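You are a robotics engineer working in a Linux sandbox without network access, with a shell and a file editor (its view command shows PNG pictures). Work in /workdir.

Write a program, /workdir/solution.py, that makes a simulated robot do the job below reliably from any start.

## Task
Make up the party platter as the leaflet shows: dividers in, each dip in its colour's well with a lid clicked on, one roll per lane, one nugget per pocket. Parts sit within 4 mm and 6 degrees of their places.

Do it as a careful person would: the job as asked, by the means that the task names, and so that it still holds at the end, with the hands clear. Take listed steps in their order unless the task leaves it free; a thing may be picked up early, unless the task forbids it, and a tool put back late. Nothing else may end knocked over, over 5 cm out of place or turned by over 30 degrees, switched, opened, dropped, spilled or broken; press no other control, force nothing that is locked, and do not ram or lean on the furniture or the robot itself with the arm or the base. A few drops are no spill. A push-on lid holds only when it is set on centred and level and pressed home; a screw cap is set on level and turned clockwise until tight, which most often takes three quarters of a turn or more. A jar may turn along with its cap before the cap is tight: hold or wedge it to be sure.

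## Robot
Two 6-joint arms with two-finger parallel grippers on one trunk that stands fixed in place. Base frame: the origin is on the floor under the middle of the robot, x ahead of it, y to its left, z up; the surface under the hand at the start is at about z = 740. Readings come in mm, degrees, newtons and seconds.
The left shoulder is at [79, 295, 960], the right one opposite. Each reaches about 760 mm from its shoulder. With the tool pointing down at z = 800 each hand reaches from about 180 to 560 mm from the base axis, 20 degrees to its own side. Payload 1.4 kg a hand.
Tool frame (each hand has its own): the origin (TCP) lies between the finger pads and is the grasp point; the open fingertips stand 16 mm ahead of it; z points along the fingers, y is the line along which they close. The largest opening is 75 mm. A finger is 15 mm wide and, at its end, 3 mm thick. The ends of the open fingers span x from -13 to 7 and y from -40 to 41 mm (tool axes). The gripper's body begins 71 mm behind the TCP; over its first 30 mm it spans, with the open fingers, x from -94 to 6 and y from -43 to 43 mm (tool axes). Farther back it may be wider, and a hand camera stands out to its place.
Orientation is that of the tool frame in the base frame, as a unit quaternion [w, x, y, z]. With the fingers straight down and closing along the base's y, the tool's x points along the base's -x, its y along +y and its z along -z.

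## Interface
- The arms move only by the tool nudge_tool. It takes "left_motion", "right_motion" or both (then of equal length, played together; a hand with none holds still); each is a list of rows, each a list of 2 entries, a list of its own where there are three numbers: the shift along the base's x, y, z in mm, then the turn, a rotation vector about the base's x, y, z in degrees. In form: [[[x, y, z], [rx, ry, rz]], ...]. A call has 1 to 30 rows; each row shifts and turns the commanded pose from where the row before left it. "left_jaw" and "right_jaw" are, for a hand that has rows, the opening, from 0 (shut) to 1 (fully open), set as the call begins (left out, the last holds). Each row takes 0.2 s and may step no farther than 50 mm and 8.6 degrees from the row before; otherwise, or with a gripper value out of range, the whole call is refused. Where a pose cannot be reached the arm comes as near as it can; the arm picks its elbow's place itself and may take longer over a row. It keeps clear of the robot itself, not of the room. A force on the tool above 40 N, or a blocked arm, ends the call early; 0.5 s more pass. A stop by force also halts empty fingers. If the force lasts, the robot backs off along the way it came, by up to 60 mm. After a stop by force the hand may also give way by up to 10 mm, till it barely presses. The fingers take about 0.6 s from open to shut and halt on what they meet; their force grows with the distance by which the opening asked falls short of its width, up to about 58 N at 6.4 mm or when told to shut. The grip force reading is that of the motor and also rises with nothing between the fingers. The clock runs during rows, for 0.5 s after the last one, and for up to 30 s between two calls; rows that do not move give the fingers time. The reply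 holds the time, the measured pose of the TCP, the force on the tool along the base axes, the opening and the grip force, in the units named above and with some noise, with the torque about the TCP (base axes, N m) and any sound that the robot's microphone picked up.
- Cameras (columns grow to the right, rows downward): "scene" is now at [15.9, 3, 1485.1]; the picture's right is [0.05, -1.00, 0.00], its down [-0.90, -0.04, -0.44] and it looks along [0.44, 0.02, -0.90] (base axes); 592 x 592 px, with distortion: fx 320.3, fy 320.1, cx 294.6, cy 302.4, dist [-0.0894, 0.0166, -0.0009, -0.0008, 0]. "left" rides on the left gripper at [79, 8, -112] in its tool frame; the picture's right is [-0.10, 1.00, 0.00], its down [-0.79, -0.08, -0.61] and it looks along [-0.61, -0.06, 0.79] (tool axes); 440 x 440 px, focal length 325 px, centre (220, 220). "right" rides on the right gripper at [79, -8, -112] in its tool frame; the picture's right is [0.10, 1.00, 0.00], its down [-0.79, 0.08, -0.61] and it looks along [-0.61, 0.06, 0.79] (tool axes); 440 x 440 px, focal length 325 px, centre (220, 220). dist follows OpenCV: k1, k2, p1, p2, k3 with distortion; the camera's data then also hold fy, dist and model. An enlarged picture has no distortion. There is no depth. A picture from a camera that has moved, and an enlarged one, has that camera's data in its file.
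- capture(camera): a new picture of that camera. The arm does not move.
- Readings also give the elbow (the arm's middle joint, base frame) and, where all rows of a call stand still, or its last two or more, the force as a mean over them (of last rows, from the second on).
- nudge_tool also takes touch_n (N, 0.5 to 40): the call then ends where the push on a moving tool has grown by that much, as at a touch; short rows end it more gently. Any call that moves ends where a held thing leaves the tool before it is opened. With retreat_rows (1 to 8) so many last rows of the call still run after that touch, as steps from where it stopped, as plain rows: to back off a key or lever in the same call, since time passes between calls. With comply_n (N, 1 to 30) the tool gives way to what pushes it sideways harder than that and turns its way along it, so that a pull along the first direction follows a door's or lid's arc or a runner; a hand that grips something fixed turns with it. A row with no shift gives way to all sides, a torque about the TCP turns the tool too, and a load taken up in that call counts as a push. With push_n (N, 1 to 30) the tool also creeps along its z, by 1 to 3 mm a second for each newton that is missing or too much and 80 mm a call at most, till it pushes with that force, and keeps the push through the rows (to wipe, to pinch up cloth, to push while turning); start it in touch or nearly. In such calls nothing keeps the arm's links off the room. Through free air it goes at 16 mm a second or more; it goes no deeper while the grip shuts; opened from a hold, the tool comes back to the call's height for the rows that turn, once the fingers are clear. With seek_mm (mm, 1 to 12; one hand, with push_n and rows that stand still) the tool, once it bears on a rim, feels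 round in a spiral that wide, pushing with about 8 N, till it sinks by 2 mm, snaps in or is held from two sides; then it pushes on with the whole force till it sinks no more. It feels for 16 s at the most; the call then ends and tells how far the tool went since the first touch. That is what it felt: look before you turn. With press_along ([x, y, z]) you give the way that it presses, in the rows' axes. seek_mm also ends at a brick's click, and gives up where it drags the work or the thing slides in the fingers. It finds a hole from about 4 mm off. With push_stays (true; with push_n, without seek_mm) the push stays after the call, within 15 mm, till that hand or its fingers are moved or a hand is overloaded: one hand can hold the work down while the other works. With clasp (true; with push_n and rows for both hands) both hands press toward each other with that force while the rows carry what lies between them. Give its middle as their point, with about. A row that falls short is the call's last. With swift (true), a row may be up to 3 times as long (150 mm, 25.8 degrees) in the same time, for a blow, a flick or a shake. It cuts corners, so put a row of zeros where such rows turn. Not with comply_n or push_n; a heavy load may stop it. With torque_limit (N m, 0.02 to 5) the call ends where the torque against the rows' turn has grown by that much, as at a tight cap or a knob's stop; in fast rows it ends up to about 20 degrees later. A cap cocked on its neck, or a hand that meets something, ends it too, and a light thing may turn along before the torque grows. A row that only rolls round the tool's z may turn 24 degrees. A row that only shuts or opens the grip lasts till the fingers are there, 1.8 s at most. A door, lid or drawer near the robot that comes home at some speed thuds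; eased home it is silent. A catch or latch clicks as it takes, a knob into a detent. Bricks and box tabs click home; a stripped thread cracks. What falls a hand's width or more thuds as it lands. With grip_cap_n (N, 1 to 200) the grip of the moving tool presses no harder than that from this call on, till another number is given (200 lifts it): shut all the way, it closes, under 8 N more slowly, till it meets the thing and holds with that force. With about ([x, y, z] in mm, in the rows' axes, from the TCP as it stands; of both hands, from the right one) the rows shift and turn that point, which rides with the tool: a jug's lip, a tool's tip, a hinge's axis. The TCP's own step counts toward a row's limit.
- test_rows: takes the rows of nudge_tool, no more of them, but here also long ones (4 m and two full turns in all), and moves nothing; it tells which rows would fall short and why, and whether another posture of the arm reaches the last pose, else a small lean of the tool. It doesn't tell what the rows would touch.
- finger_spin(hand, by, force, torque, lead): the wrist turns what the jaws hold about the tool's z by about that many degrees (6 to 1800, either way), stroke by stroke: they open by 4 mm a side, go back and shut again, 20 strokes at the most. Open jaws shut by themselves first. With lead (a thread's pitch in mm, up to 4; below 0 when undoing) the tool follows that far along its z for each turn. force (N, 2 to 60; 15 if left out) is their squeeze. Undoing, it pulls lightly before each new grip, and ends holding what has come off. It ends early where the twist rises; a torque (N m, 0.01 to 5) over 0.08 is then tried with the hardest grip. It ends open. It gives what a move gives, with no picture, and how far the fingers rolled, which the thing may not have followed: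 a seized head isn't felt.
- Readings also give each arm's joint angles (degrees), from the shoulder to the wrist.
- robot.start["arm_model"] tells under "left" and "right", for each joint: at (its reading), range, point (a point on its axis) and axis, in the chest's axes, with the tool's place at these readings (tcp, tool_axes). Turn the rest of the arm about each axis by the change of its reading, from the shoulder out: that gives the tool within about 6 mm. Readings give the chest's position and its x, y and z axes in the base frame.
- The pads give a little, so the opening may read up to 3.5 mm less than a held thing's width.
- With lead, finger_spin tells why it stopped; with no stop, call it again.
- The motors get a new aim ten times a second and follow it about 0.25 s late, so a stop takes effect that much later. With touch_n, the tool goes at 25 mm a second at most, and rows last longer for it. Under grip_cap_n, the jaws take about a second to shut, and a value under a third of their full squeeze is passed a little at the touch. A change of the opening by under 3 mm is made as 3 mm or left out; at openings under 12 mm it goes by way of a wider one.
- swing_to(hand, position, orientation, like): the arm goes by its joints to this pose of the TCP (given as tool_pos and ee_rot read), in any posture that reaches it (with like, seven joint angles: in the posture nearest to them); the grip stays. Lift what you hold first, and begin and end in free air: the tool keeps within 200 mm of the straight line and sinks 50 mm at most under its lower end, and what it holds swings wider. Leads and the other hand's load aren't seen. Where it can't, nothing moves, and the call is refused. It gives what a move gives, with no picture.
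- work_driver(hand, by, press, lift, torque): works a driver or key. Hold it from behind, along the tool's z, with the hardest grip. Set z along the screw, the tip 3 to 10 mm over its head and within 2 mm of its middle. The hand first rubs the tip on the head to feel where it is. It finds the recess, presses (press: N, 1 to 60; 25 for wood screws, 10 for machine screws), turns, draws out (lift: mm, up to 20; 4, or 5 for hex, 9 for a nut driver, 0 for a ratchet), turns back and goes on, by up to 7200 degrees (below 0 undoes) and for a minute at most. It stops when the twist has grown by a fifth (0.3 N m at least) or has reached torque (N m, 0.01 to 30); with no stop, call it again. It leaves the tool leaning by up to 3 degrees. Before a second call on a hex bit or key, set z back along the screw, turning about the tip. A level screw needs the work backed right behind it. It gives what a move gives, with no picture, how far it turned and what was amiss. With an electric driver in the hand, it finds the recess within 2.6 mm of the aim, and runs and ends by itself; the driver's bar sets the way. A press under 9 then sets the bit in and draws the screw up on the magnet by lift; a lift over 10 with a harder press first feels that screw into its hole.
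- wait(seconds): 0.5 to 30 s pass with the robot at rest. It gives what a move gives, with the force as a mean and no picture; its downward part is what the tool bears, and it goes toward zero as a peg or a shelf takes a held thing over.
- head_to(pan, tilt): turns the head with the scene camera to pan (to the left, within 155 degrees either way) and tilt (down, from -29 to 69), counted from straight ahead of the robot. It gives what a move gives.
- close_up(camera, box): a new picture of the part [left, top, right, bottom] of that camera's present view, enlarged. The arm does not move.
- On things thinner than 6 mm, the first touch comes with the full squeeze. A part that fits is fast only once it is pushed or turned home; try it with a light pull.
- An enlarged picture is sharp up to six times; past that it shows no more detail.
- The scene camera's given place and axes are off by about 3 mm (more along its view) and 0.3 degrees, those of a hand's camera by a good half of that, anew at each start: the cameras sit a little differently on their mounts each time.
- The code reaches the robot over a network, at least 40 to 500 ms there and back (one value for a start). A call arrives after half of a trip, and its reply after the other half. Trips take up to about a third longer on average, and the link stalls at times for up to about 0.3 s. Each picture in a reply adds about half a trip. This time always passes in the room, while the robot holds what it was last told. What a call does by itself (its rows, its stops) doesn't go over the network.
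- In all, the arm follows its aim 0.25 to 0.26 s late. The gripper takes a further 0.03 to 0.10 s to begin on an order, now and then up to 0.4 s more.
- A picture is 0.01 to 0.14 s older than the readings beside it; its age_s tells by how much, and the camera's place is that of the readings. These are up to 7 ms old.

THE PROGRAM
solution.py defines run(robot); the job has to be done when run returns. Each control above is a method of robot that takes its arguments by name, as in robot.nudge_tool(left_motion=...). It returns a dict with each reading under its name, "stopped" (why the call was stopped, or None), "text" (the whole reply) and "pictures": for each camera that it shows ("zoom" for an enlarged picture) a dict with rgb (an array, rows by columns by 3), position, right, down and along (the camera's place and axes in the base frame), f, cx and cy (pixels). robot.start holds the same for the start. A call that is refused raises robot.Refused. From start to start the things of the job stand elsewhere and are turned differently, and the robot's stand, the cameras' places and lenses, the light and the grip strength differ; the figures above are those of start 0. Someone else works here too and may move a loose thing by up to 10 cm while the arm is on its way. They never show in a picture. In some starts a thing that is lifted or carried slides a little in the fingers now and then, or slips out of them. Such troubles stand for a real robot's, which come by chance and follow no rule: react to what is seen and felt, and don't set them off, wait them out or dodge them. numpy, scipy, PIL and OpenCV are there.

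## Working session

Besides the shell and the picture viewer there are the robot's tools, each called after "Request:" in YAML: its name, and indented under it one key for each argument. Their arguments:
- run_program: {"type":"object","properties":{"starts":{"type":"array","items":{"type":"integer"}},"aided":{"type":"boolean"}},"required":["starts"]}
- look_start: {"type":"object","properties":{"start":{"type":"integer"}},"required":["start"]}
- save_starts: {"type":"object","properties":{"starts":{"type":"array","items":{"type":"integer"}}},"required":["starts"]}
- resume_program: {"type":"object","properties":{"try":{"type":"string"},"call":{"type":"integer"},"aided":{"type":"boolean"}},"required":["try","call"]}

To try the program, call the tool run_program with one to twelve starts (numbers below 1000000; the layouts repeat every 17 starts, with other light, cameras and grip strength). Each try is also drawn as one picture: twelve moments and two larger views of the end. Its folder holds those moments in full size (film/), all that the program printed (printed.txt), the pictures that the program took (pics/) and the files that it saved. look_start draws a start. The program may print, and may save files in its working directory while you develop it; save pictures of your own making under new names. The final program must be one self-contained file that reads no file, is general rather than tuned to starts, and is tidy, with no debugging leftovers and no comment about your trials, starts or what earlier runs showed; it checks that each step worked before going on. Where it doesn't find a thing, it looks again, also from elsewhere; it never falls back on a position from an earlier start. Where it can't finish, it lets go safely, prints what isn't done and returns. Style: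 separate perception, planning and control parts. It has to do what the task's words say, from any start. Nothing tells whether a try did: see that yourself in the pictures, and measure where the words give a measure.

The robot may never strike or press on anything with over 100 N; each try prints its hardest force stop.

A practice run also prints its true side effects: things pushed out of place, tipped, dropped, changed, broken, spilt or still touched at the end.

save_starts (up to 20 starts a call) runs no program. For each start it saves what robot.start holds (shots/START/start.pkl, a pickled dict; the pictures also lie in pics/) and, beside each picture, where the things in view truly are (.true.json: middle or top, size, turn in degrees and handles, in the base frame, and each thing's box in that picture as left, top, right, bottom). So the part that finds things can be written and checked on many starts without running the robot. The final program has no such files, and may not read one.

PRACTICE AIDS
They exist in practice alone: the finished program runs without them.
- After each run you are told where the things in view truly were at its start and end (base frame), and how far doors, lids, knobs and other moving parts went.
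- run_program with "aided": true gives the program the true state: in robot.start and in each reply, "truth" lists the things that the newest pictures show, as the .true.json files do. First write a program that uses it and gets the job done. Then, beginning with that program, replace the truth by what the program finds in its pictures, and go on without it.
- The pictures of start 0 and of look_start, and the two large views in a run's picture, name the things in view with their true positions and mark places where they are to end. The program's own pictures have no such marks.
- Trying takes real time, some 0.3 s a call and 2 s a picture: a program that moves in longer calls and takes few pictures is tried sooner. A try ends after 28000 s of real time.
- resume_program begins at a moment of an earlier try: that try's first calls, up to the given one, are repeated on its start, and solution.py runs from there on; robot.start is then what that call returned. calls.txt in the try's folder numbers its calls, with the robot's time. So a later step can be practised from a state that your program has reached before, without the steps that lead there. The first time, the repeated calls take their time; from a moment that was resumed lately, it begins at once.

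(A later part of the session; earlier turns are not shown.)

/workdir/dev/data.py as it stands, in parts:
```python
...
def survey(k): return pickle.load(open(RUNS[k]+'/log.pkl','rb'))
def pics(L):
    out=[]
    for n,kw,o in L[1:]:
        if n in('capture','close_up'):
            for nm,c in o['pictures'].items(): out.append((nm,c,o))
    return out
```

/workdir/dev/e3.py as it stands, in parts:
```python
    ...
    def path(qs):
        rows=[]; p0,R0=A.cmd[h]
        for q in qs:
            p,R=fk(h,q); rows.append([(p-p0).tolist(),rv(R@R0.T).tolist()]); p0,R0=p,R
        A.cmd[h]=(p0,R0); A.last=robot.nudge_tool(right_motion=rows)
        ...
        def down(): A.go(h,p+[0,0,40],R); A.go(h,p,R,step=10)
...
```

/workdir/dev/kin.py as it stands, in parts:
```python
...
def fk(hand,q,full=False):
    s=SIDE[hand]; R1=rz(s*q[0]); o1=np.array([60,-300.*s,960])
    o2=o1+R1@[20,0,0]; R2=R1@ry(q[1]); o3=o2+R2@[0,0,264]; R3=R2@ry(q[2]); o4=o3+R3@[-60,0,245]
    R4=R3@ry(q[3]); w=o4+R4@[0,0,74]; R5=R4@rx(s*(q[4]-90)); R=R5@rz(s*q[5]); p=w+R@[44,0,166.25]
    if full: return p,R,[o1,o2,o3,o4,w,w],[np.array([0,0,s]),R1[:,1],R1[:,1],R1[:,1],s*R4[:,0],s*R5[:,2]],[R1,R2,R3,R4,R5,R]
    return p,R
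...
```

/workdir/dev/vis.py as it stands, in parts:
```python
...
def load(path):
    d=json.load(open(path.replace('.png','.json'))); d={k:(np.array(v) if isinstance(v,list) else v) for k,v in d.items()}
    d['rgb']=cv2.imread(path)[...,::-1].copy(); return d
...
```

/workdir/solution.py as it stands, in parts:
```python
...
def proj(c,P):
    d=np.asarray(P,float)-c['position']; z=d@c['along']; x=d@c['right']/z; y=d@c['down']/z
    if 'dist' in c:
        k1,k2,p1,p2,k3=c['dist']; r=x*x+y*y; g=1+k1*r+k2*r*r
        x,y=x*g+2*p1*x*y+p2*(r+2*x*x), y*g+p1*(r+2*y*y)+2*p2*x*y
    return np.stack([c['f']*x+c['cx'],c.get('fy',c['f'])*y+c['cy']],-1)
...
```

View /workdir/tmp/a.png

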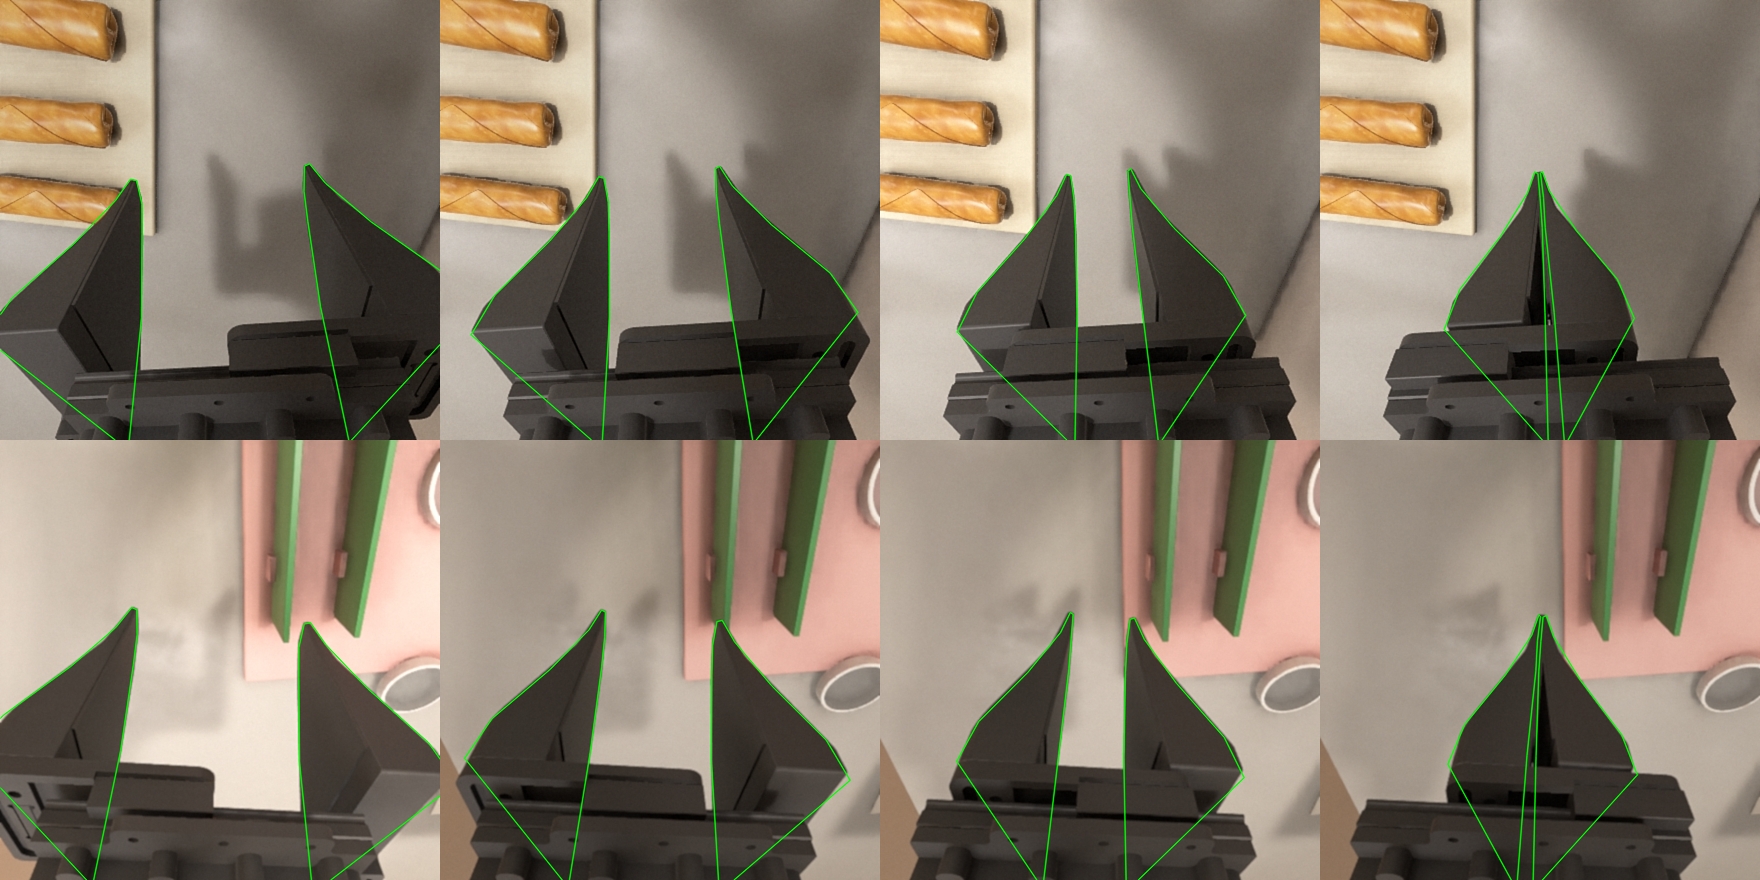

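```bash
mkdir -p /workdir/src; cd /workdir; cat > src/10_geometry.py <<'E'
"""Makes up the party platter: dividers, dips, lids, rolls and nuggets, in the leaflet's order.

Lengths are in mm and angles in degrees. A pose is a 4 x 4 matrix; a small change of a pose is six
numbers, a shift and a rotation vector along the base's axes, about the pose's own origin.
"""
import itertools
from dataclasses import dataclass, field

import cv2
import numpy as np

# ======================================================================================
# Geometry
# ======================================================================================

UP = np.array([0.0, 0.0, 1.0])
DEG = np.pi / 180


def rot(vector):
    return cv2.Rodrigues(np.asarray(vector, float) * DEG)[0]


def rotvec(R):
    return cv2.Rodrigues(np.ascontiguousarray(R))[0].ravel() / DEG


def rx(angle):
    return rot([angle, 0, 0])


def ry(angle):
    return rot([0, angle, 0])


def rz(angle):
    return rot([0, 0, angle])


def frame(position=(0, 0, 0), R=np.eye(3)):
    T = np.eye(4)
    T[:3, :3], T[:3, 3] = R, position
    return T


def inverse(T):
    return frame(-T[:3, :3].T @ T[:3, 3], T[:3, :3].T)


def apply(T, points):
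    return np.asarray(points, float) @ T[:3, :3].T + T[:3, 3]


def shifted(T, shift):
    return frame(T[:3, 3] + shift, T[:3, :3])


def changed(T, change):
    return frame(T[:3, 3] + change[:3], rot(change[3:]) @ T[:3, :3])


def difference(A, B):
    """The change that takes pose B to pose A."""
    return np.r_[A[:3, 3] - B[:3, 3], rotvec(A[:3, :3] @ B[:3, :3].T)]


def lever(arm):
    """Turns a change about one point into the same change about a point `arm` farther on."""
    A = np.eye(6)
    A[:3, 3:] = np.cross(np.eye(3), arm).T * DEG
    return A


def norm(v):
    return float(np.linalg.norm(v))


def unit(v):
    return v / np.maximum(np.linalg.norm(v, axis=-1, keepdims=True), 1e-9)


def wrap(angle, period=360.0):
    return (angle + period / 2) % period - period / 2


def heading(T):
    return float(np.arctan2(T[1, 0], T[0, 0]) / DEG)


def slant(T):
    return float(np.arccos(np.clip(T[2, 2], -1, 1)) / DEG)


def circle(count):
    a = np.arange(count) * 2 * np.pi / count
    return np.c_[np.cos(a), np.sin(a), 0 * a]


def from_quaternion(q):
    v = np.asarray(q[1:], float)
    return rot(unit(v) * 2 * np.arctan2(norm(v), q[0]) / DEG)


def to_quaternion(R):
    v = rotvec(R) * DEG
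    return np.r_[np.cos(norm(v) / 2), unit(v) * np.sin(norm(v) / 2)]


E
cat > src/20_robot.py <<'E'
# ======================================================================================
# The robot's build
# ======================================================================================

SIDE = {"left": -1, "right": 1}
JOINT_LOW = np.array([-148.0, -88, 2, -88, 2, -118])
JOINT_HIGH = np.array([173.0, 118, 175, 88, 178, 118])
UPPER_ARM, FOREARM, WRIST_LINK = 264.0, np.array([-60.0, 0, 245]), 74.0
WRIST_TO_TCP = np.array([44.0, 0, 166.25])
FULL_GAP = 75.0
FINGER_TIP = 16.0

# A finger as the hand's camera sees it; y counts outward from the pad.
FINGER_OUTLINE = np.array([[5.5, 0.6, 15.6], [8.8, 1.7, 11.3], [8.5, 4.4, -4.6], [8.3, 12.8, -29.7],
                           [9.4, 22, -53], [8.2, 24, -64.8], [-60, 3, -70], [-41.2, 2, -25.2],
                           [-15.5, 0.7, 2.4], [-6.8, 0.8, 14]])


def shoulder(hand):
    return np.array([60.0, -300.0 * SIDE[hand], 960.0])


def pointing(yaw=0.0, tilt=0.0, lean=0.0):
    """Fingers down, tilted away from the camera's side and leaning along the closing line."""
    return rz(yaw) @ rx(lean) @ ry(180 - tilt)


def camera_mount(hand):
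    s = -SIDE[hand]
    axes = np.array([[-0.0975 * s, 0.9952, 0], [-0.7872, -0.077 * s, -0.6119], [-0.609, -0.0598 * s, 0.7909]])
    return frame([79, 7.7 * s, -112.5], rot(rotvec(axes.T)))


def chain(hand, q):
    """The joints' origins from the shoulder to the wrist, and the tool's pose."""
    s = SIDE[hand]
    R = rz(s * q[0])
    points = [shoulder(hand) + R @ [20, 0, 0]]
    for angle, link in zip(q[1:4], (UPPER_ARM * UP, FOREARM, WRIST_LINK * UP)):
        R = R @ ry(angle)
        points.append(points[-1] + R @ link)
    R = R @ rx(s * (q[4] - 90)) @ rz(s * q[5])
    return np.array(points), frame(points[-1] + R @ WRIST_TO_TCP, R)


def forward(hand, q):
    return chain(hand, q)[1]


def solve_joints(hand, T):
    """Joint angles for one tool pose or a stack of them; NaN where the arm is too short."""
    s = SIDE[hand]
    R = T[..., :3, :3]
    w = T[..., :3, 3] - R @ WRIST_TO_TCP - shoulder(hand)
    azimuth = np.arctan2(w[..., 1], w[..., 0])
    c, n = np.cos(azimuth)[..., None], np.sin(azimuth)[..., None]
    ahead, across = c * R[..., 0, :] + n * R[..., 1, :], c * R[..., 1, :] - n * R[..., 0, :]
    pitch = np.arctan2(ahead[..., 2], R[..., 2, 2]) % (2 * np.pi)
    r = np.hypot(w[..., 0], w[..., 1]) - 20 - WRIST_LINK * np.sin(pitch)
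    z = w[..., 2] - WRIST_LINK * np.cos(pitch)
    length = norm(FOREARM)
    cosine = (r * r + z * z - UPPER_ARM ** 2 - length ** 2) / (2 * UPPER_ARM * length)
    bend = np.arccos(np.where(abs(cosine) <= 1, cosine, np.nan))
    q2 = np.arctan2(r, z) - np.arctan2(length * np.sin(bend), UPPER_ARM + length * np.cos(bend))
    q3 = bend + np.arctan2(-FOREARM[0], FOREARM[2])
    q5 = np.pi / 2 - s * np.arcsin(np.clip(across[..., 2], -1, 1))
    q6 = s * np.arctan2(across[..., 0], across[..., 1])
    return np.stack([s * azimuth, q2, q3, pitch - q2 - q3, q5, q6], -1) / DEG


E
cat > src/40_views.py <<'E'
# ======================================================================================
# Perception: pictures and edge fitting
# ======================================================================================

def stated_pose(picture):
    axes = np.column_stack([picture[k] for k in ("right", "down", "along")])
    return frame(picture["position"], rot(rotvec(axes)))


def sample(image, uv):
    uv = (uv - 0.5).astype(np.float32)
    return cv2.remap(image, uv[..., 0], uv[..., 1], cv2.INTER_LINEAR, borderMode=cv2.BORDER_REPLICATE)


def fill(mask, uv, value=1):
    cv2.fillPoly(mask, [np.round((np.clip(uv, -4000, 4000) - 0.5) * 4).astype(np.int32)], value, shift=2)


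class View:
    """A picture, where its camera stood, and which of its pixels the robot itself covers."""

    def __init__(self, picture, pose, camera):
        self.camera, self.pose, self.stated = camera, pose, stated_pose(picture)
        self.rgb = np.asarray(picture["rgb"])[..., :3].astype(np.float32)
        self.focal = np.array([picture["f"], picture.get("fy", picture["f"])])
        self.centre = np.array([picture["cx"], picture["cy"]])
        self.distortion = picture.get("dist")
        self.covered = np.zeros(self.rgb.shape[:2], np.uint8)
        self.layers = {}

    @property
    def eye(self):
        return self.pose[:3, 3]

    def local(self, points):
        return (np.asarray(points, float) - self.eye) @ self.pose[:3, :3]

    def project(self, points):
        X = self.local(points)
        xy = X[..., :2] / np.maximum(X[..., 2:], 1.0)
        if self.distortion is not None:
            k1, k2, p1, p2 = self.distortion[:4]
            x, y = xy[..., 0], xy[..., 1]
            r = x * x + y * y
            g = 1 + k1 * r + k2 * r * r
            xy = np.stack([x * g + 2 * p1 * x * y + p2 * (r + 2 * x * x),
                           y * g + p1 * (r + 2 * y * y) + 2 * p2 * x * y], -1)
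        return xy * self.focal + self.centre

    def scale(self, point):
        """Pixels per mm at a point."""
        return self.focal[0] / max(self.local(point)[2], 1.0)

    def clear(self, uv, covered=None):
        """Which pixels lie inside the picture and are not covered."""
        covered = self.covered if covered is None else covered
        size = np.array(covered.shape[::-1])
        at = np.clip(uv, 0, size - 1).astype(int)
        return ((uv > 2) & (uv < size - 2)).all(-1) & (covered[at[..., 1], at[..., 0]] == 0)

    def layer(self, make):
        if make not in self.layers:
            self.layers[make] = make(self).astype(np.float32)
        return self.layers[make]

    def cover_hand(self, tool, gap):
        for side in (-1, 1):
            finger = (FINGER_OUTLINE + [0, gap / 2, 0]) * [1, side, 1]
            fill(self.covered, self.project(apply(tool, finger)))
        body = [(6, -70, -66), (6, 70, -66), (20, 70, -110), (20, -70, -110)]
        fill(self.covered, self.project(apply(tool, body)))
        self.covered = cv2.dilate(self.covered, np.ones((7, 7)))

    def cover(self, mask, points, margin=1.0):
        """Marks in a mask what a convex body hides."""
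        if self.local(points)[:, 2].min() > 5:
            hull = cv2.convexHull(self.project(points).astype(np.float32))[:, 0]
            fill(mask, hull)
            width = int(np.ceil(2 * margin * self.scale(points.mean(0))))
            cv2.polylines(mask, [np.clip(hull, -4000, 4000).astype(np.int32)], True, 1, width)

    def flatten(self, image, grid):
        """The image as it would look from straight above, and where that is known."""
        uv = self.project(grid)
        seen = self.clear(uv) & (self.local(grid)[..., 2] > 20)
        return sample(image, uv), seen


def ground_grid(low, high, z, step):
    x, y = np.meshgrid(np.arange(low[0], high[0], step), np.arange(low[1], high[1], step), indexing="ij")
    return np.stack([x, y, np.full_like(x, z, dtype=float)], -1)


def smooth(image, sigma):
    return cv2.GaussianBlur(image.astype(np.float32), (0, 0), sigma)


@dataclass
class Edges:
    """Points of a model at which a layer of the picture falls off, or shows a bright stripe."""
    points: np.ndarray
    outward: np.ndarray        # across the edge, at right angles to the line of sight
    layer: object
    least: float               # the weakest step that counts
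    half_width: float = 0.0    # of a stripe, in pixels
    weight: float = 1.0


def across(view, points, tangents, outward):
    m = unit(np.cross(tangents, points - view.eye))
    return m * np.sign((m * outward).sum(-1, keepdims=True))


def silhouette(view, points, spacing):
    """Evenly spread points on the outline of a convex body, and the directions out of it."""
    uv = view.project(points).astype(np.float32)
    ring = points[cv2.convexHull(uv, returnPoints=False)[:, 0]]
    ring = np.vstack([ring, ring[:1]])
    run = np.r_[0, np.cumsum(np.linalg.norm(np.diff(view.project(ring), axis=0), axis=1))]
    step = spacing * view.scale(points.mean(0))

    def at(s):
        return np.column_stack([np.interp(s % run[-1], run, ring[:, k]) for k in range(3)])

    s = np.linspace(0, run[-1], max(int(run[-1] / step), 8), endpoint=False)
    found = at(s)
    return found, across(view, found, at(s + step / 2) - at(s - step / 2), found - points.mean(0))


def find_edges(view, edges, reach, covered=None):
    """Looks across each edge. Gives its offset in mm, whether it is in view and whether it was found."""
    uv = view.project(edges.points)
    normal = unit(edges.outward @ view.pose[:3, :2])
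    tangent = normal[:, ::-1] * [1, -1]
    pixels = ((view.project(edges.points + edges.outward) - uv) * normal).sum(1)
    span = max(reach * float(np.median(pixels)), 1.5)
    offsets = np.linspace(-span, span, min(2 * int(span * 3) + 1, 81))
    image = view.layer(edges.layer)

    def line(at):
        return sum(sample(image, uv[:, None] + normal[:, None] * at[..., None] + tangent[:, None] * k)
                   for k in (-1.5, 0, 1.5)) / 3

    def fall(at):
        at = np.broadcast_to(at, (len(uv), len(offsets)))
        return line(at - 0.8) - line(at + 0.8)

    width = np.reshape(edges.half_width, (-1, 1))
    step = np.minimum(fall(offsets + width), -fall(offsets - width)) if width.any() else fall(offsets)
    best = (step * (1 - 0.4 * (offsets / span) ** 2)).argmax(1)
    inner = best.clip(1, len(offsets) - 2)
    a, b, c = (step[np.arange(len(uv)), inner + k] for k in (-1, 0, 1))
    offset = offsets[inner] + (offsets[1] - offsets[0]) * np.clip((a - c) / np.minimum(a - 2 * b + c, -1e-6) / 2, -1, 1)
    visible = view.clear(uv, covered) & (view.local(edges.points)[:, 2] > 20)
    found = visible & (best == inner) & (b > edges.least) & view.clear(uv + normal * offset[:, None], covered)
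    return offset / np.maximum(pixels, 1e-3), visible, found


@dataclass
class Fit:
    pose: np.ndarray
    information: np.ndarray    # what the edges alone tell of the pose
    matched: int
    visible: int

    @property
    def share(self):
        return self.matched / max(self.visible, 1)


def fit_pose(edges_at, expected, doubt, reaches, noise, start=None):
    """Moves a model until its edges lie on those of the pictures.

    edges_at(pose) lists (view, edges, covered). doubt is the covariance of the expected pose,
    reaches tell how far to look in each round, and noise is the scatter of one edge point.
    """
    pose = expected if start is None else start
    prior = np.linalg.inv(doubt)
    fit = Fit(pose, np.zeros((6, 6)), 0, 0)
    for reach in reaches:
        rows, offsets, weights, visible = [np.zeros((0, 6))], [np.zeros(0)], [np.zeros(0)], 0
        for view, edges, covered in edges_at(pose):
            if len(edges.points):
                offset, shown, found = find_edges(view, edges, reach, covered)
                m = edges.outward[found]
                rows.append(np.c_[m, np.cross(edges.points[found] - pose[:3, 3], m) * DEG])
                offsets.append(offset[found])
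                weights.append(np.full(len(m), edges.weight))
                visible += int(shown.sum())
        J, offset, weight = np.vstack(rows), np.concatenate(offsets), np.concatenate(weights)
        away, change = difference(expected, pose), np.zeros(6)
        for width in np.geomspace(max(reach, noise), max(reach / 5, noise), 6):
            w = weight / (1 + ((offset - J @ change) / width) ** 2) ** 2 / noise ** 2
            information = J.T @ (J * w[:, None])
            change = np.linalg.solve(information + prior, J.T @ (w * offset) + prior @ away)
        pose = changed(pose, change)
        fit = Fit(pose, information, int((abs(offset - J @ change) < 1.5 * noise).sum()), visible)
    return fit


def spread(shift, turn):
    return np.diag(np.r_[np.broadcast_to(shift, 3), np.broadcast_to(turn, 3)] ** 2.0)


E
cat > src/30_parts.py <<'E'
# ======================================================================================
# The platter and its parts
# ======================================================================================

TABLE = 740.0
BOARD = 8.0

# The platter's frame lies on the table under its middle, with y toward the lanes.
PLATTER_HALF = np.array([125.1, 170.0])
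FLOOR, RIB_TOP, RING_TOP, RIM_TOP = 4.0, 11.2, 16.4, 26.6
RING_INNER, RING_OUTER = 22.45, 33.95
WELLS = [(x, 0.0) for x in (78.0, 0.0, -78.0)]
SLOTS = [(0.0, 42.4), (0.0, -42.4)]
LANE_PITCH, RIB_SPAN = 39.45, (62.2, 149.5)
LANES = [(k * LANE_PITCH, 106.0) for k in (2.5, 1.5, 0.5, -0.5, -1.5, -2.5)]
POCKETS = [(x, y) for y in (-136.0, -78.0) for x in (78.0, 0.0, -78.0)]
POCKET_HALF = np.array([31.5, 24.5])


E
cat > src/50_platter.py <<'E'
# ======================================================================================
# Perception: the platter, and the calibration of arms and cameras on it
# ======================================================================================

def redness_of_light(view):
    """The red channel, in which all three wells' rings stand out from the black platter."""
    return smooth(view.rgb[..., 0], 0.7)


def darkness(view):
    return -smooth(view.rgb.max(2), 0.7)


def colourfulness(view):
    rgb = smooth(view.rgb, 0.8)
    return (rgb.max(2) - rgb.min(2)) / (rgb.max(2) + 25)


def platter_lines():
    """Points, outward directions and half widths of the rings, the rim and the low walls."""
    ring = circle(36)
    rings = [(np.r_[well, RING_TOP] + ring * radius, ring * side)
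             for well in WELLS for radius, side in ((RING_OUTER, 1), (RING_INNER, -1))]

    def line(a, b, z, count, outward):
        return np.linspace(np.r_[a, z], np.r_[b, z], count), np.tile(outward, (count, 1))

    (hx, hy), (px, py) = PLATTER_HALF, POCKET_HALF
    rim = [line((s * hx, 15 - hy), (s * hx, hy - 15), RIM_TOP, 31, (s, 0, 0)) for s in (-1, 1)]
    rim += [line((15 - hx, s * hy), (hx - 15, s * hy), RIM_TOP, 23, (0, s, 0)) for s in (-1, 1)]
    walls = [line((k * LANE_PITCH, RIB_SPAN[0] + 6), (k * LANE_PITCH, RIB_SPAN[1] - 6), RIB_TOP, 10, (1, 0, 0))
             for k in range(-2, 3)]
    for (x, y), s in itertools.product(POCKETS, (-1, 1)):
        walls.append(line((x + s * px, y - 18), (x + s * px, y + 18), RIB_TOP, 5, (1, 0, 0)))
        walls += [line((x + s * 15, y + t * py), (x + s * 26, y + t * py), RIB_TOP, 2, (0, 1, 0)) for t in (-1, 1)]
    return [tuple(np.vstack(part).astype(float) for part in zip(*group)) for group in (rings, rim, walls)]


PLATTER_LINES = platter_lines()


def platter_edges(view, pose, covered, walls):
    found = []
    for group, (points, outward) in zip(("rings", "rim", "walls"), PLATTER_LINES):
        points, outward = apply(pose, points), outward @ pose[:3, :3].T
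        m = across(view, points, np.cross(pose[:3, 2], outward), outward)
        if group == "rings":
            found.append(Edges(points, m, redness_of_light, 6))
        elif group == "rim":
            against_ground = ((view.eye - points) * outward).sum(1) < -10
            found.append(Edges(points[against_ground], m[against_ground], darkness, 8))
        elif walls:
            width = 1.6 * (m * outward).sum(1) * view.focal[0] / np.maximum(view.local(points)[:, 2], 20)
            found.append(Edges(points, m, redness_of_light, 3, width))
    return [(view, edges, covered) for edges in found]


def fit_platter(view, expected, doubt, covered=None, start=None, wide=False):
    if wide:
        start = fit_pose(lambda T: platter_edges(view, T, covered, False), expected, doubt, (7, 7, 4), 1.0, start).pose
    return fit_pose(lambda T: platter_edges(view, T, covered, True), expected, doubt, (3, 2, 1.2), 0.5, start)


def align_rings(view, expected):
    """Slides and turns the three rings over the picture; for a camera that is not yet calibrated."""
    colour = smooth(np.clip((view.layer(colourfulness) - 0.25) * 5, 0, 1), 2.5) * (view.covered == 0)
    ring = circle(16)
    bands = [(view.project(apply(expected, np.vstack([np.r_[well, RING_TOP - 2] + ring * radius for well in WELLS]))),
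              weight) for radius, weight in ((28, 1.0), (12, -0.6), (44, -0.6))]
    middle = bands[0][0].mean(0)
    slides = ground_grid((-66, -66), (67, 67), 0, 3)[..., :2].reshape(-1, 1, 2)
    best = []
    for angle, zoom in itertools.product(range(-9, 10, 3), (0.92, 1, 1.08)):
        M = rz(angle)[:2, :2] * zoom
        score = sum(weight * sample(colour, (uv - middle) @ M.T + middle + slides).sum(1) for uv, weight in bands)
        best.append((score.max(), angle, zoom, *slides[score.argmax(), 0]))
    _, angle, zoom, *slide = max(best)
    depth = view.local(expected[:3, 3])[2]
    here = view.local(expected[:3, 3]) + np.r_[np.array(slide) * depth / view.focal, 0]
    return frame(apply(view.pose, here / zoom), rot(unit(expected[:3, 3] - view.eye) * angle) @ expected[:3, :3])


def search_platter(view):
    """The pose of the dark tray in a picture of the whole table, but for half a turn."""
    step = 2.5
    grid = ground_grid((-50, -600), (900, 600), TABLE + RIM_TOP, step)
    light = np.log(10 - view.flatten(view.layer(darkness), grid)[0])
    around = ground_grid((-230, -230), (231, 231), 0, step)
    best = []
    for yaw in np.arange(-90, 90, 2.5):
        outside = (abs(around @ rz(yaw))[..., :2] - PLATTER_HALF).max(-1)
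        bands = (outside > 2) & (outside < 12), (outside < 0) & (outside > -14)
        score = cv2.filter2D(light, -1, (bands[0] / bands[0].sum() - bands[1] / bands[1].sum()).astype(np.float32))
        best.append((score.max(), yaw, *grid.reshape(-1, 3)[score.argmax(), :2]))
    _, yaw, x, y = max(best)
    return frame((x, y, TABLE), rz(yaw))


class Calibration:
    """A Kalman filter over the scene camera's error, both arms' errors and the platter's pose.

    An arm's true pose is that of its readings with an offset on each joint, and its camera sits a
    little off its mount. Every sight of the platter narrows these down.
    """
    SLICES = {"scene": slice(0, 6), "left": slice(6, 18), "right": slice(18, 30), "platter": slice(30, 33)}
    UNMODELLED = {"scene": spread(0.1, 0.01), "left": spread(0.6, 0.14), "right": spread(0.6, 0.14)}

    def __init__(self):
        arm = [2.5] * 6 + [1.2] * 3 + [0.2] * 3
        self.state = np.zeros(33)
        self.covariance = np.diag(np.array([3.5] * 3 + [0.3] * 3 + arm + arm + [1.0] * 3) ** 2)

    def joint_offsets(self, hand):
        return self.state[self.SLICES[hand]][:6]

    def tool(self, hand, read):
        """Where the tool truly is, given its pose as read."""
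        return forward(hand, solve_joints(hand, read) + self.joint_offsets(hand))

    def mount(self, hand, state=None):
        return changed(camera_mount(hand), (self.state if state is None else state)[self.SLICES[hand]][6:])

    def camera(self, name, stated, state=None):
        """Where a camera truly is, given its pose as stated."""
        state = self.state if state is None else state
        if name == "scene":
            return changed(stated, state[:6])
        q = solve_joints(name, stated @ inverse(camera_mount(name)))
        return forward(name, q + state[self.SLICES[name]][:6]) @ self.mount(name, state)

    def platter(self, state=None):
        x, y, yaw = (self.state if state is None else state)[30:]
        return frame((x, y, TABLE), rz(yaw))

    def loosen_platter(self, shift, turn, pose=None):
        if pose is not None:
            self.state[30:] = pose[0, 3], pose[1, 3], heading(pose)
        self.covariance[30:, 30:] += np.diag([shift ** 2, shift ** 2, turn ** 2])

    def linearised(self, view, relative, state):
        def miss(x):
            return difference(self.camera(view.camera, view.stated, x) @ relative, self.platter(x))

        here, H = miss(state), np.zeros((6, 33))
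        for k in np.r_[self.SLICES[view.camera], self.SLICES["platter"]]:
            H[:, k] = (here - miss(state + 0.05 * np.eye(33)[k])) / 0.05
        A = lever(self.platter(state)[:3, 3] - view.eye)
        return here, H, A @ self.UNMODELLED[view.camera] @ A.T

    def doubt(self, view):
        """The covariance of the platter's pose as this view should show it."""
        _, H, unmodelled = self.linearised(view, inverse(view.pose) @ self.platter(), self.state)
        return H @ self.covariance @ H.T + unmodelled

    def update(self, view, expected, doubt, fit):
        """Takes in a fit that was drawn toward `expected`; moves the view's camera to suit."""
        information = fit.information + np.eye(6) * 1e-4
        pull = np.linalg.solve(information, np.linalg.solve(doubt, difference(fit.pose, expected)))
        relative = inverse(view.pose) @ changed(fit.pose, pull)
        state = self.state
        for _ in range(3):
            miss, H, unmodelled = self.linearised(view, relative, state)
            S = H @ self.covariance @ H.T + unmodelled + np.linalg.inv(information)
            gain = self.covariance @ H.T @ np.linalg.inv(S)
            state = self.state + gain @ (miss + H @ (state - self.state))
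        self.state, self.covariance = state, self.covariance - gain @ S @ gain.T
        self.covariance = (self.covariance + self.covariance.T) / 2
        view.pose = self.platter() @ inverse(fit.pose) @ view.pose


E
cat > build.sh <<'E'
#!/bin/bash
# build.sh -> lib.py (all of src) ; build.sh dev/x.py -> solution.py = lib + dev/dbg.py + x ; build.sh final -> solution.py = lib
cd /workdir; cat src/*.py > lib.py
if [ "$1" = final ]; then cp lib.py solution.py; elif [ -n "$1" ]; then cat lib.py dev/dbg.py "$@" > solution.py; fi
E
chmod +x build.sh; ./build.sh
cat > dev/t1.py <<'E'
import sys; sys.path[:0]=['dev','.']
from lib import *; from data import *; import time
np.set_printoptions(precision=1,suppress=True,linewidth=200,floatmode='fixed',sign=' ')
def calibrate(k,verbose=False):
    L=survey(k); P=pics(L); cal=Calibration()
    def view(i):
        nm,c,o=P[i]; nm='scene' if nm=='zoom' else nm
        v=View(c,cal.camera(nm,stated_pose(c)),nm)
        if nm!='scene': v.cover_hand(v.pose@inverse(cal.mount(nm)),75)
        return v
    T=search_platter(view(0)); cal.loosen_platter(10,3,T)
    info=[]
    for i in [1]+list(range(5,11))+[j for j in range(len(P)) if P[j][0]=='right'][1:7]:
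        v=view(i); e=cal.platter(); d=cal.doubt(v); wide=np.sqrt(np.trace(d[:2,:2]))>3
        st=align_rings(v,e) if wide and v.camera!='scene' else None
        f=fit_platter(v,e,d,start=st,wide=wide)
        if f.share>.5: cal.update(v,e,d,f)
        info.append((f.matched,int(100*f.share)))
        if verbose: print(i,wide,f.matched,f.visible,difference(f.pose,e),difference(cal.camera(v.camera,v.stated),v.pose))
    tr=[t for t in P[1][2]['truth'] if 'party' in t['name']][0]
    return cal,view,P,info,cal.state[30:]-[*tr['centre'][:2],tr['yaw']+90]
if __name__=='__main__':
    S={}
    for k in range(17):
        t=time.time(); cal,view,P,info,err=calibrate(k,k==0); S[k]=cal.state
        print(k,'%.1fs'%(time.time()-t),err,cal.state[:6],cal.state[12:15],cal.state[24:27],[b for a,b in info])
    print(np.mean(list(S.values()),0)); print(np.std(list(S.values()),0)); pickle.dump(S,open('tmp/cal.pkl','wb'))
E
python3 dev/t1.py
```

```text
1 True 451 451 [ 2.4  0.6  1.3  0.0  0.0  0.1] [ 0.0  0.0  0.0  0.0  0.0  0.0]
5 True 312 320 [  2.2 -11.7   7.8  -0.5  -1.0  -1.3] [ 0.0 -0.0  0.0  0.0  0.0 -0.0]
6 False 321 332 [ 2.5  3.0 -0.5 -0.0 -0.0  0.4] [ 0.2  0.3 -0.1 -0.0  0.0  0.2]
7 False 344 351 [-0.7 -0.4  0.2 -0.2 -0.1  0.1] [-0.6 -0.2 -0.1 -0.1 -0.1  0.1]
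8 False 327 342 [ 0.1 -1.7  0.8  0.0  0.0 -0.2] [ 0.0 -0.4  0.4 -0.0 -0.0 -0.1]
9 False 317 322 [ 0.1  0.8  0.2  0.0  0.1  0.0] [ 0.2  0.3  0.2  0.0  0.0  0.0]
10 False 193 201 [-1.8  0.5 -0.4  0.2  0.1 -0.4] [-0.2  0.1  0.1  0.1  0.1 -0.3]
17 True 320 325 [ 9.6 -6.2  1.7 -0.9 -0.5 -2.4] [ 0.0  0.0  0.0 -0.0  0.0 -0.0]
18 False 323 329 [-0.6  2.1  0.3  0.0  0.4 -0.3] [ 0.0  0.2  0.0  0.0  0.1 -0.2]
19 False 325 334 [ 0.9  1.0  0.1  0.3 -0.0 -0.2] [ 0.1  0.2 -0.4  0.2 -0.0 -0.1]
20 False 331 341 [-0.7  0.7  0.7  0.2  0.1  0.2] [-0.1 -0.1  0.5  0.1  0.0  0.1]
21 False 307 313 [ 0.1 -1.3 -0.2 -0.1  0.1 -0.0] [ 0.3 -0.4  0.0 -0.1  0.1 -0.0]
22 False 285 297 [-2.0 -1.6  0.7 -0.4  0.0  0.6] [-0.4 -0.3  0.8 -0.3  0.1  0.5]
0 1.3s [-0.9  2.6  0.5] [ 3.4 -2.9 -1.7 -0.1 -0.1  0.4] [-2.0  1.9  0.7] [ 0.4  0.3 -1.6] [100, 97, 96, 98, 95, 98, 96, 98, 98, 97, 97, 98, 95]
1 1.1s [ 0.5 -2.7 -0.9] [ 5.8  0.4 -2.3 -0.2  0.2 -0.9] [-1.7  1.7 -0.5] [-0.1 -0.6 -0.4] [100, 96, 97, 98, 93, 97, 98, 98, 99, 95, 97, 95, 98]
2 1.1s [-3.9 -5.0 -1.0] [-5.4  1.7 -1.8  0.1  0.1 -0.7] [ 0.8 -0.1 -0.4] [-1.7 -0.4  0.6] [100, 98, 96, 99, 96, 96, 95, 97, 97, 97, 94, 99, 91]
3 1.2s [-18.7  -5.2  -0.1] [-9.9 -2.5 -5.2 -0.2  0.2 -0.5] [ 1.0 -0.8 -0.0] [-3.8 -1.3 -0.5] [100, 96, 97, 9, 4, 6, 5, 96, 35, 14, 98, 25, 10]
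4 1.2s [13.7 -6.0 -0.2] [13.6  1.3  2.3  0.1 -0.1 -0.2] [-1.8  1.1  0.8] [ 0.2 -1.4 -2.6] [99, 93, 98, 97, 95, 98, 93, 97, 97, 93, 97, 98, 94]
5 1.2s [-1.5 -6.9 -1.0] [-3.9 -0.6  4.2  0.0  0.2 -1.1] [ 0.7 -1.8 -1.0] [-1.1 -0.2  0.0] [100, 96, 96, 98, 95, 95, 94, 98, 98, 97, 99, 98, 92]
6 1.2s [ 3.2  3.0  0.5] [ 5.1  3.2  2.0 -0.3  0.2  0.8] [-0.3  0.9 -1.5] [-0.1  1.1 -2.3] [100, 96, 95, 98, 96, 96, 93, 97, 98, 97, 96, 98, 90]
7 1.2s [-5.6 -6.5 -1.4] [-1.2  2.8 -5.3 -0.4  0.1 -1.3] [-1.3 -1.6 -1.2] [ 0.4 -0.0 -0.3] [100, 96, 97, 97, 93, 96, 94, 98, 97, 16, 96, 94, 95]
8 1.1s [-10.6   3.5   0.5] [-7.8  0.2  0.8 -0.2  0.3  0.6] [ 1.8  0.8 -0.8] [ 0.2 -1.0 -0.7] [100, 96, 97, 92, 96, 97, 93, 98, 98, 97, 95, 95, 96]
9 1.2s [ 3.9  7.9  1.0] [ 1.0  3.4  1.5 -0.1  0.3  0.9] [-1.2 -0.9  1.2] [-2.5 -0.2 -0.5] [100, 98, 98, 97, 95, 96, 100, 98, 97, 96, 98, 99, 95]
10 1.2s [ 4.8 -4.9 -0.3] [ 8.2 -1.7 -0.8  0.2 -0.1 -0.6] [-0.5 -0.8 -0.9] [-1.5 -1.0 -2.0] [100, 97, 97, 97, 95, 96, 97, 98, 99, 97, 95, 99, 99]
11 1.3s [-14.8   3.7   0.8] [-11.8   1.4  -1.6  -0.3   0.4   1.0] [ 0.0  1.9 -0.7] [-1.3 -0.8 -0.0] [100, 94, 98, 95, 94, 97, 97, 97, 98, 98, 91, 97, 96]
12 1.2s [-3.0 -6.3 -0.9] [-0.2  1.8  0.9 -0.3 -0.2 -0.9] [ 1.3 -0.7 -1.3] [-1.2  0.0 -0.3] [100, 97, 96, 95, 92, 97, 98, 97, 97, 99, 94, 96, 99]
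13 1.2s [ 2.5 -6.6 -0.9] [ 2.0  2.1 -0.9 -0.2 -0.0 -0.7] [ 0.4 -0.9 -0.7] [-0.4 -0.4  0.2] [100, 97, 97, 96, 94, 97, 96, 99, 98, 95, 95, 98, 97]
14 1.2s [-5.0  2.7  0.4] [ 2.2  0.4 -2.9 -0.4  0.1  0.4] [-0.2  1.7 -0.5] [-0.5  0.4  0.0] [100, 97, 96, 96, 97, 96, 92, 97, 99, 96, 98, 99, 96]
15 1.2s [-7.2 -6.2 -0.9] [-4.1  0.9  1.8  0.0  0.1 -0.5] [-2.2 -1.4 -0.9] [-2.8  0.8 -0.4] [100, 95, 96, 98, 92, 97, 92, 98, 98, 99, 95, 95, 98]
16 1.2s [10.0 -1.2 -0.2] [ 8.6  2.3 -0.1 -0.4  0.0  0.0] [-0.6  1.2  0.3] [-1.9 -0.6 -0.7] [100, 93, 98, 99, 90, 96, 98, 97, 99, 100, 92, 98, 100]
[  0.3   0.8  -0.5  -0.2   0.1  -0.2   0.5  -0.1   1.0  -1.1   0.7   0.6  -0.3   0.1  -0.4   0.1  -0.1  -0.0  -0.6   0.8  -0.1   0.3   0.8   0.1  -1.0  -0.3  -0.7  -0.1  -0.0   0.0 387.0   4.4   0.2]
[  6.7   1.8   2.5   0.2   0.2   0.7   1.3   0.4   0.5   2.2   1.4   1.8   1.2   1.3   0.7   0.1   0.1   0.1   2.1   2.1   2.8   2.4   1.1   3.5   1.2   0.7   0.9   0.1   0.1   0.0  42.3  46.5   1.8]
```

```bash
cd /workdir; cat > dev/t2.py <<'E'
import sys; sys.path[:0]=['dev','.']
from t1 import *
D=[]
for k in range(17):
    if k==3: continue
    cal,view,P,info,err=calibrate(k)
    tr=[t for t in P[1][2]['truth'] if 'party' in t['name']][0]
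    v=View(P[1][1],stated_pose(P[1][1]),'scene'); e=cal.platter(); f=fit_platter(v,changed(e,-np.r_[err[:2],0,0,0,err[2]]),spread(10,2),wide=True)
    yaw=np.clip(heading(f.pose),tr['yaw']+90-.5,tr['yaw']+90+.5)
    Tt=frame((*tr['centre'][:2],TABLE),rz(yaw)); print(k,difference(f.pose,Tt),tr['yaw']+90,round(heading(f.pose),2),end=' |')
    for i in list(range(5,11))+[j for j in range(len(P)) if P[j][0]=='right'][1:7]:
        v=view(i); f=fit_platter(v,e,spread(5,2),wide=True)
        if f.share>.8: D.append((k,v.camera,solve_joints(v.camera,v.stated@inverse(camera_mount(v.camera))),Tt@inverse(f.pose)@v.pose,f.information,Tt))
        else: print('bad',i)
pickle.dump(D,open('tmp/D.pkl','wb'))
E
python3 dev/t2.py
cat > dev/t3.py <<'E'
import sys; sys.path[:0]=['dev','.']
from lib import *; import pickle, kin
from scipy.optimize import minimize,least_squares
np.set_printoptions(precision=2,suppress=True,linewidth=200,floatmode='fixed',sign=' ')
D=pickle.load(open('tmp/D.pkl','rb'))
def torque(h,q):
    p,R,O,A,Rs=kin.fk(h,q,True)
    ms=[(1.5,O[1]+Rs[1]@[0,0,132]),(1.0,O[2]+Rs[2]@[-50,0,122]),(.45,O[3]+Rs[3]@[0,0,55]),(.4,O[4]+Rs[4]@[0,0,20]),(.7,O[4]+R@[5,0,75])]
    return np.array([sum(m*9.81*np.cross((c-O[j])/1000,[0,0,-1])@A[j] for k,(m,c) in enumerate(ms) if k+1>=j) for j in range(6)])
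def cols(h,q,qprev):
    p,R,O,A,Rs=kin.fk(h,q,True); c=(forward(h,q)@camera_mount(h))[:3,3]
    turn=lambda a,o: np.r_[np.cross(a,c-o)*DEG,a]; J=np.array([turn(A[j],O[j]) for j in range(6)]).T; tq=torque(h,q); I=np.eye(3); sh=lambda M: np.vstack([M,0*M])
    return dict(off=J,mp=sh(R),mr=np.vstack([0*R,R]),bp=sh(I),br=np.array([turn(a,O[0]) for a in I[:2]]).T,
      link=np.hstack([sh(Rs[j]) for j in range(5)]),twist=np.array([turn(Rs[j][:,a],O[min(j+1,5)]) for j in range(5) for a in range(3)]).T,
      comp=J*tq,back=J*np.tanh(tq/.05),ecc=np.hstack([J*np.sin(q*DEG),J*np.cos(q*DEG)]),dirn=J*np.sign(q-qprev))
G=[]
for key in sorted({d[:2] for d in D}):
    S=[d for d in D if d[:2]==key]; h=key[1]
    off=least_squares(lambda o:np.concatenate([difference(d[3],forward(h,d[2]+o)@camera_mount(h))*[1,1,1,4,4,4] for d in S]+[o*.2]),np.zeros(6),diff_step=None,x_scale=1,jac='3-point').x if 0 else np.zeros(6)
    for it in range(3):
        C=[cols(h,d[2]+off,S[max(i-1,0)][2]+off) for i,d in enumerate(S)]; r=np.concatenate([difference(d[3],forward(h,d[2]+off)@camera_mount(h)) for d in S]); J=np.vstack([c['off'] for c in C]); W=np.tile([1,1,1,4,4,4],len(S))
        y=r+J@off; off=np.linalg.solve((J*W[:,None]).T@(J*W[:,None])+.1*np.eye(6),(J*W[:,None]).T@(W*y))
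    X={k:np.vstack([c[k] for c in C]) for k in C[0]}
    from scipy.linalg import block_diag
    Ls=[lever(d[3][:3,3]-d[5][:3,3]) for d in S]
    N=block_diag(*[L@np.linalg.inv(d[4])@L.T for L,d in zip(Ls,S)])+np.vstack(Ls)@spread([.3,.3,.7],[.03,.03,.2])@np.vstack(Ls).T
    G.append((X,y,N,len(S)))
def nll(keys,ls):
    t=0
    for X,y,N,n in G:
        K=N+np.diag(np.tile(np.repeat(np.exp(2*ls[-2:]),3),n))
        for k,l in zip(keys,ls): K=K+np.exp(2*l)*X[k]@X[k].T
        t+=.5*y@np.linalg.solve(K,y)+.5*np.linalg.slogdet(K)[1]
    return t
for keys in (['off','mp','mr'],*[['off','mp','mr',k] for k in ('bp','br','link','twist','comp','back','ecc','dirn')],list(G[0][0])):
    o=minimize(lambda l:nll(keys,l),np.r_[.7,[-1]*(len(keys)-1),-.5,-2],method='L-BFGS-B',bounds=[(-6,3)]*(len(keys)+2))
    print('%.0f'%o.fun,dict(zip(keys+['np','nr'],np.exp(o.x).round(2).tolist())))
E
python3 dev/t3.py
```

```text
0 [-5.1  4.2  1.3  0.1  0.1 -0.0] 0.0 0.12 |1 [-2.2  6.1  3.7  0.3 -0.2  0.0] 0.0 0.08 |2 [ 2.7 -4.9  2.5 -0.1 -0.1 -0.0] 0.0 -0.32 |4 [-0.9 -7.2 -2.9 -0.1 -0.0 -0.0] 2.0 1.99 |5 [ 4.3 -0.2 -3.1  0.0 -0.2  0.0] 1.0 1.08 |6 [ 1.3 -0.9 -0.7  0.3 -0.3  0.0] -3.0 -3.25 |7 [-2.3  5.6  5.8  0.5 -0.1  0.0] -1.0 -1.05 |8 [ 1.7  2.3  1.5  0.2 -0.3  0.0] 0.0 -0.06 |9 [ 6.1  0.5  0.1  0.1 -0.3  0.0] 0.0 0.18 |10 [-4.9 -1.7 -0.0 -0.3  0.1  0.0] 0.0 0.33 |11 [ 1.4  0.1  3.9  0.3 -0.3  0.0] 1.0 0.78 |12 [-5.3  1.6 -2.7  0.3  0.2 -0.0] 1.0 0.98 |13 [ 0.2 -1.3  0.8  0.2  0.0 -0.0] 1.0 0.8 |14 [-5.3  5.6  4.1  0.4 -0.1  0.0] 5.0 5.04 |15 [-0.9 -3.4 -0.9 -0.0 -0.1 -0.0] 0.0 -0.31 |16 [ 1.7  1.6  0.3  0.4 -0.1  0.0] 2.0 1.83 |499 {'off': 1.96, 'mp': 1.17, 'mr': 0.02, 'np': 1.23, 'nr': 0.2}
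239 {'off': 1.54, 'mp': 1.31, 'mr': 0.07, 'bp': 5.98, 'np': 0.55, 'nr': 0.18}
467 {'off': 1.93, 'mp': 1.2, 'mr': 0.08, 'br': 0.6, 'np': 1.24, 'nr': 0.16}
315 {'off': 1.51, 'mp': 1.37, 'mr': 0.06, 'link': 2.66, 'np': 0.59, 'nr': 0.18}
438 {'off': 1.72, 'mp': 1.24, 'mr': 0.07, 'twist': 0.47, 'np': 1.25, 'nr': 0.13}
490 {'off': 2.05, 'mp': 1.23, 'mr': 0.04, 'comp': 0.14, 'np': 1.07, 'nr': 0.19}
487 {'off': 1.96, 'mp': 1.15, 'mr': 0.0, 'back': 0.13, 'np': 1.21, 'nr': 0.19}
460 {'off': 1.87, 'mp': 1.21, 'mr': 0.04, 'ecc': 0.58, 'np': 0.69, 'nr': 0.18}
496 {'off': 1.96, 'mp': 1.17, 'mr': 0.0, 'dirn': 0.05, 'np': 1.14, 'nr': 0.2}
83 {'off': 1.44, 'mp': 1.26, 'mr': 0.08, 'bp': 6.09, 'br': 0.62, 'link': 0.35, 'twist': 0.08, 'comp': 0.0, 'back': 0.06, 'ecc': 0.31, 'dirn': 0.06, 'np': 0.29, 'nr': 0.07}
```

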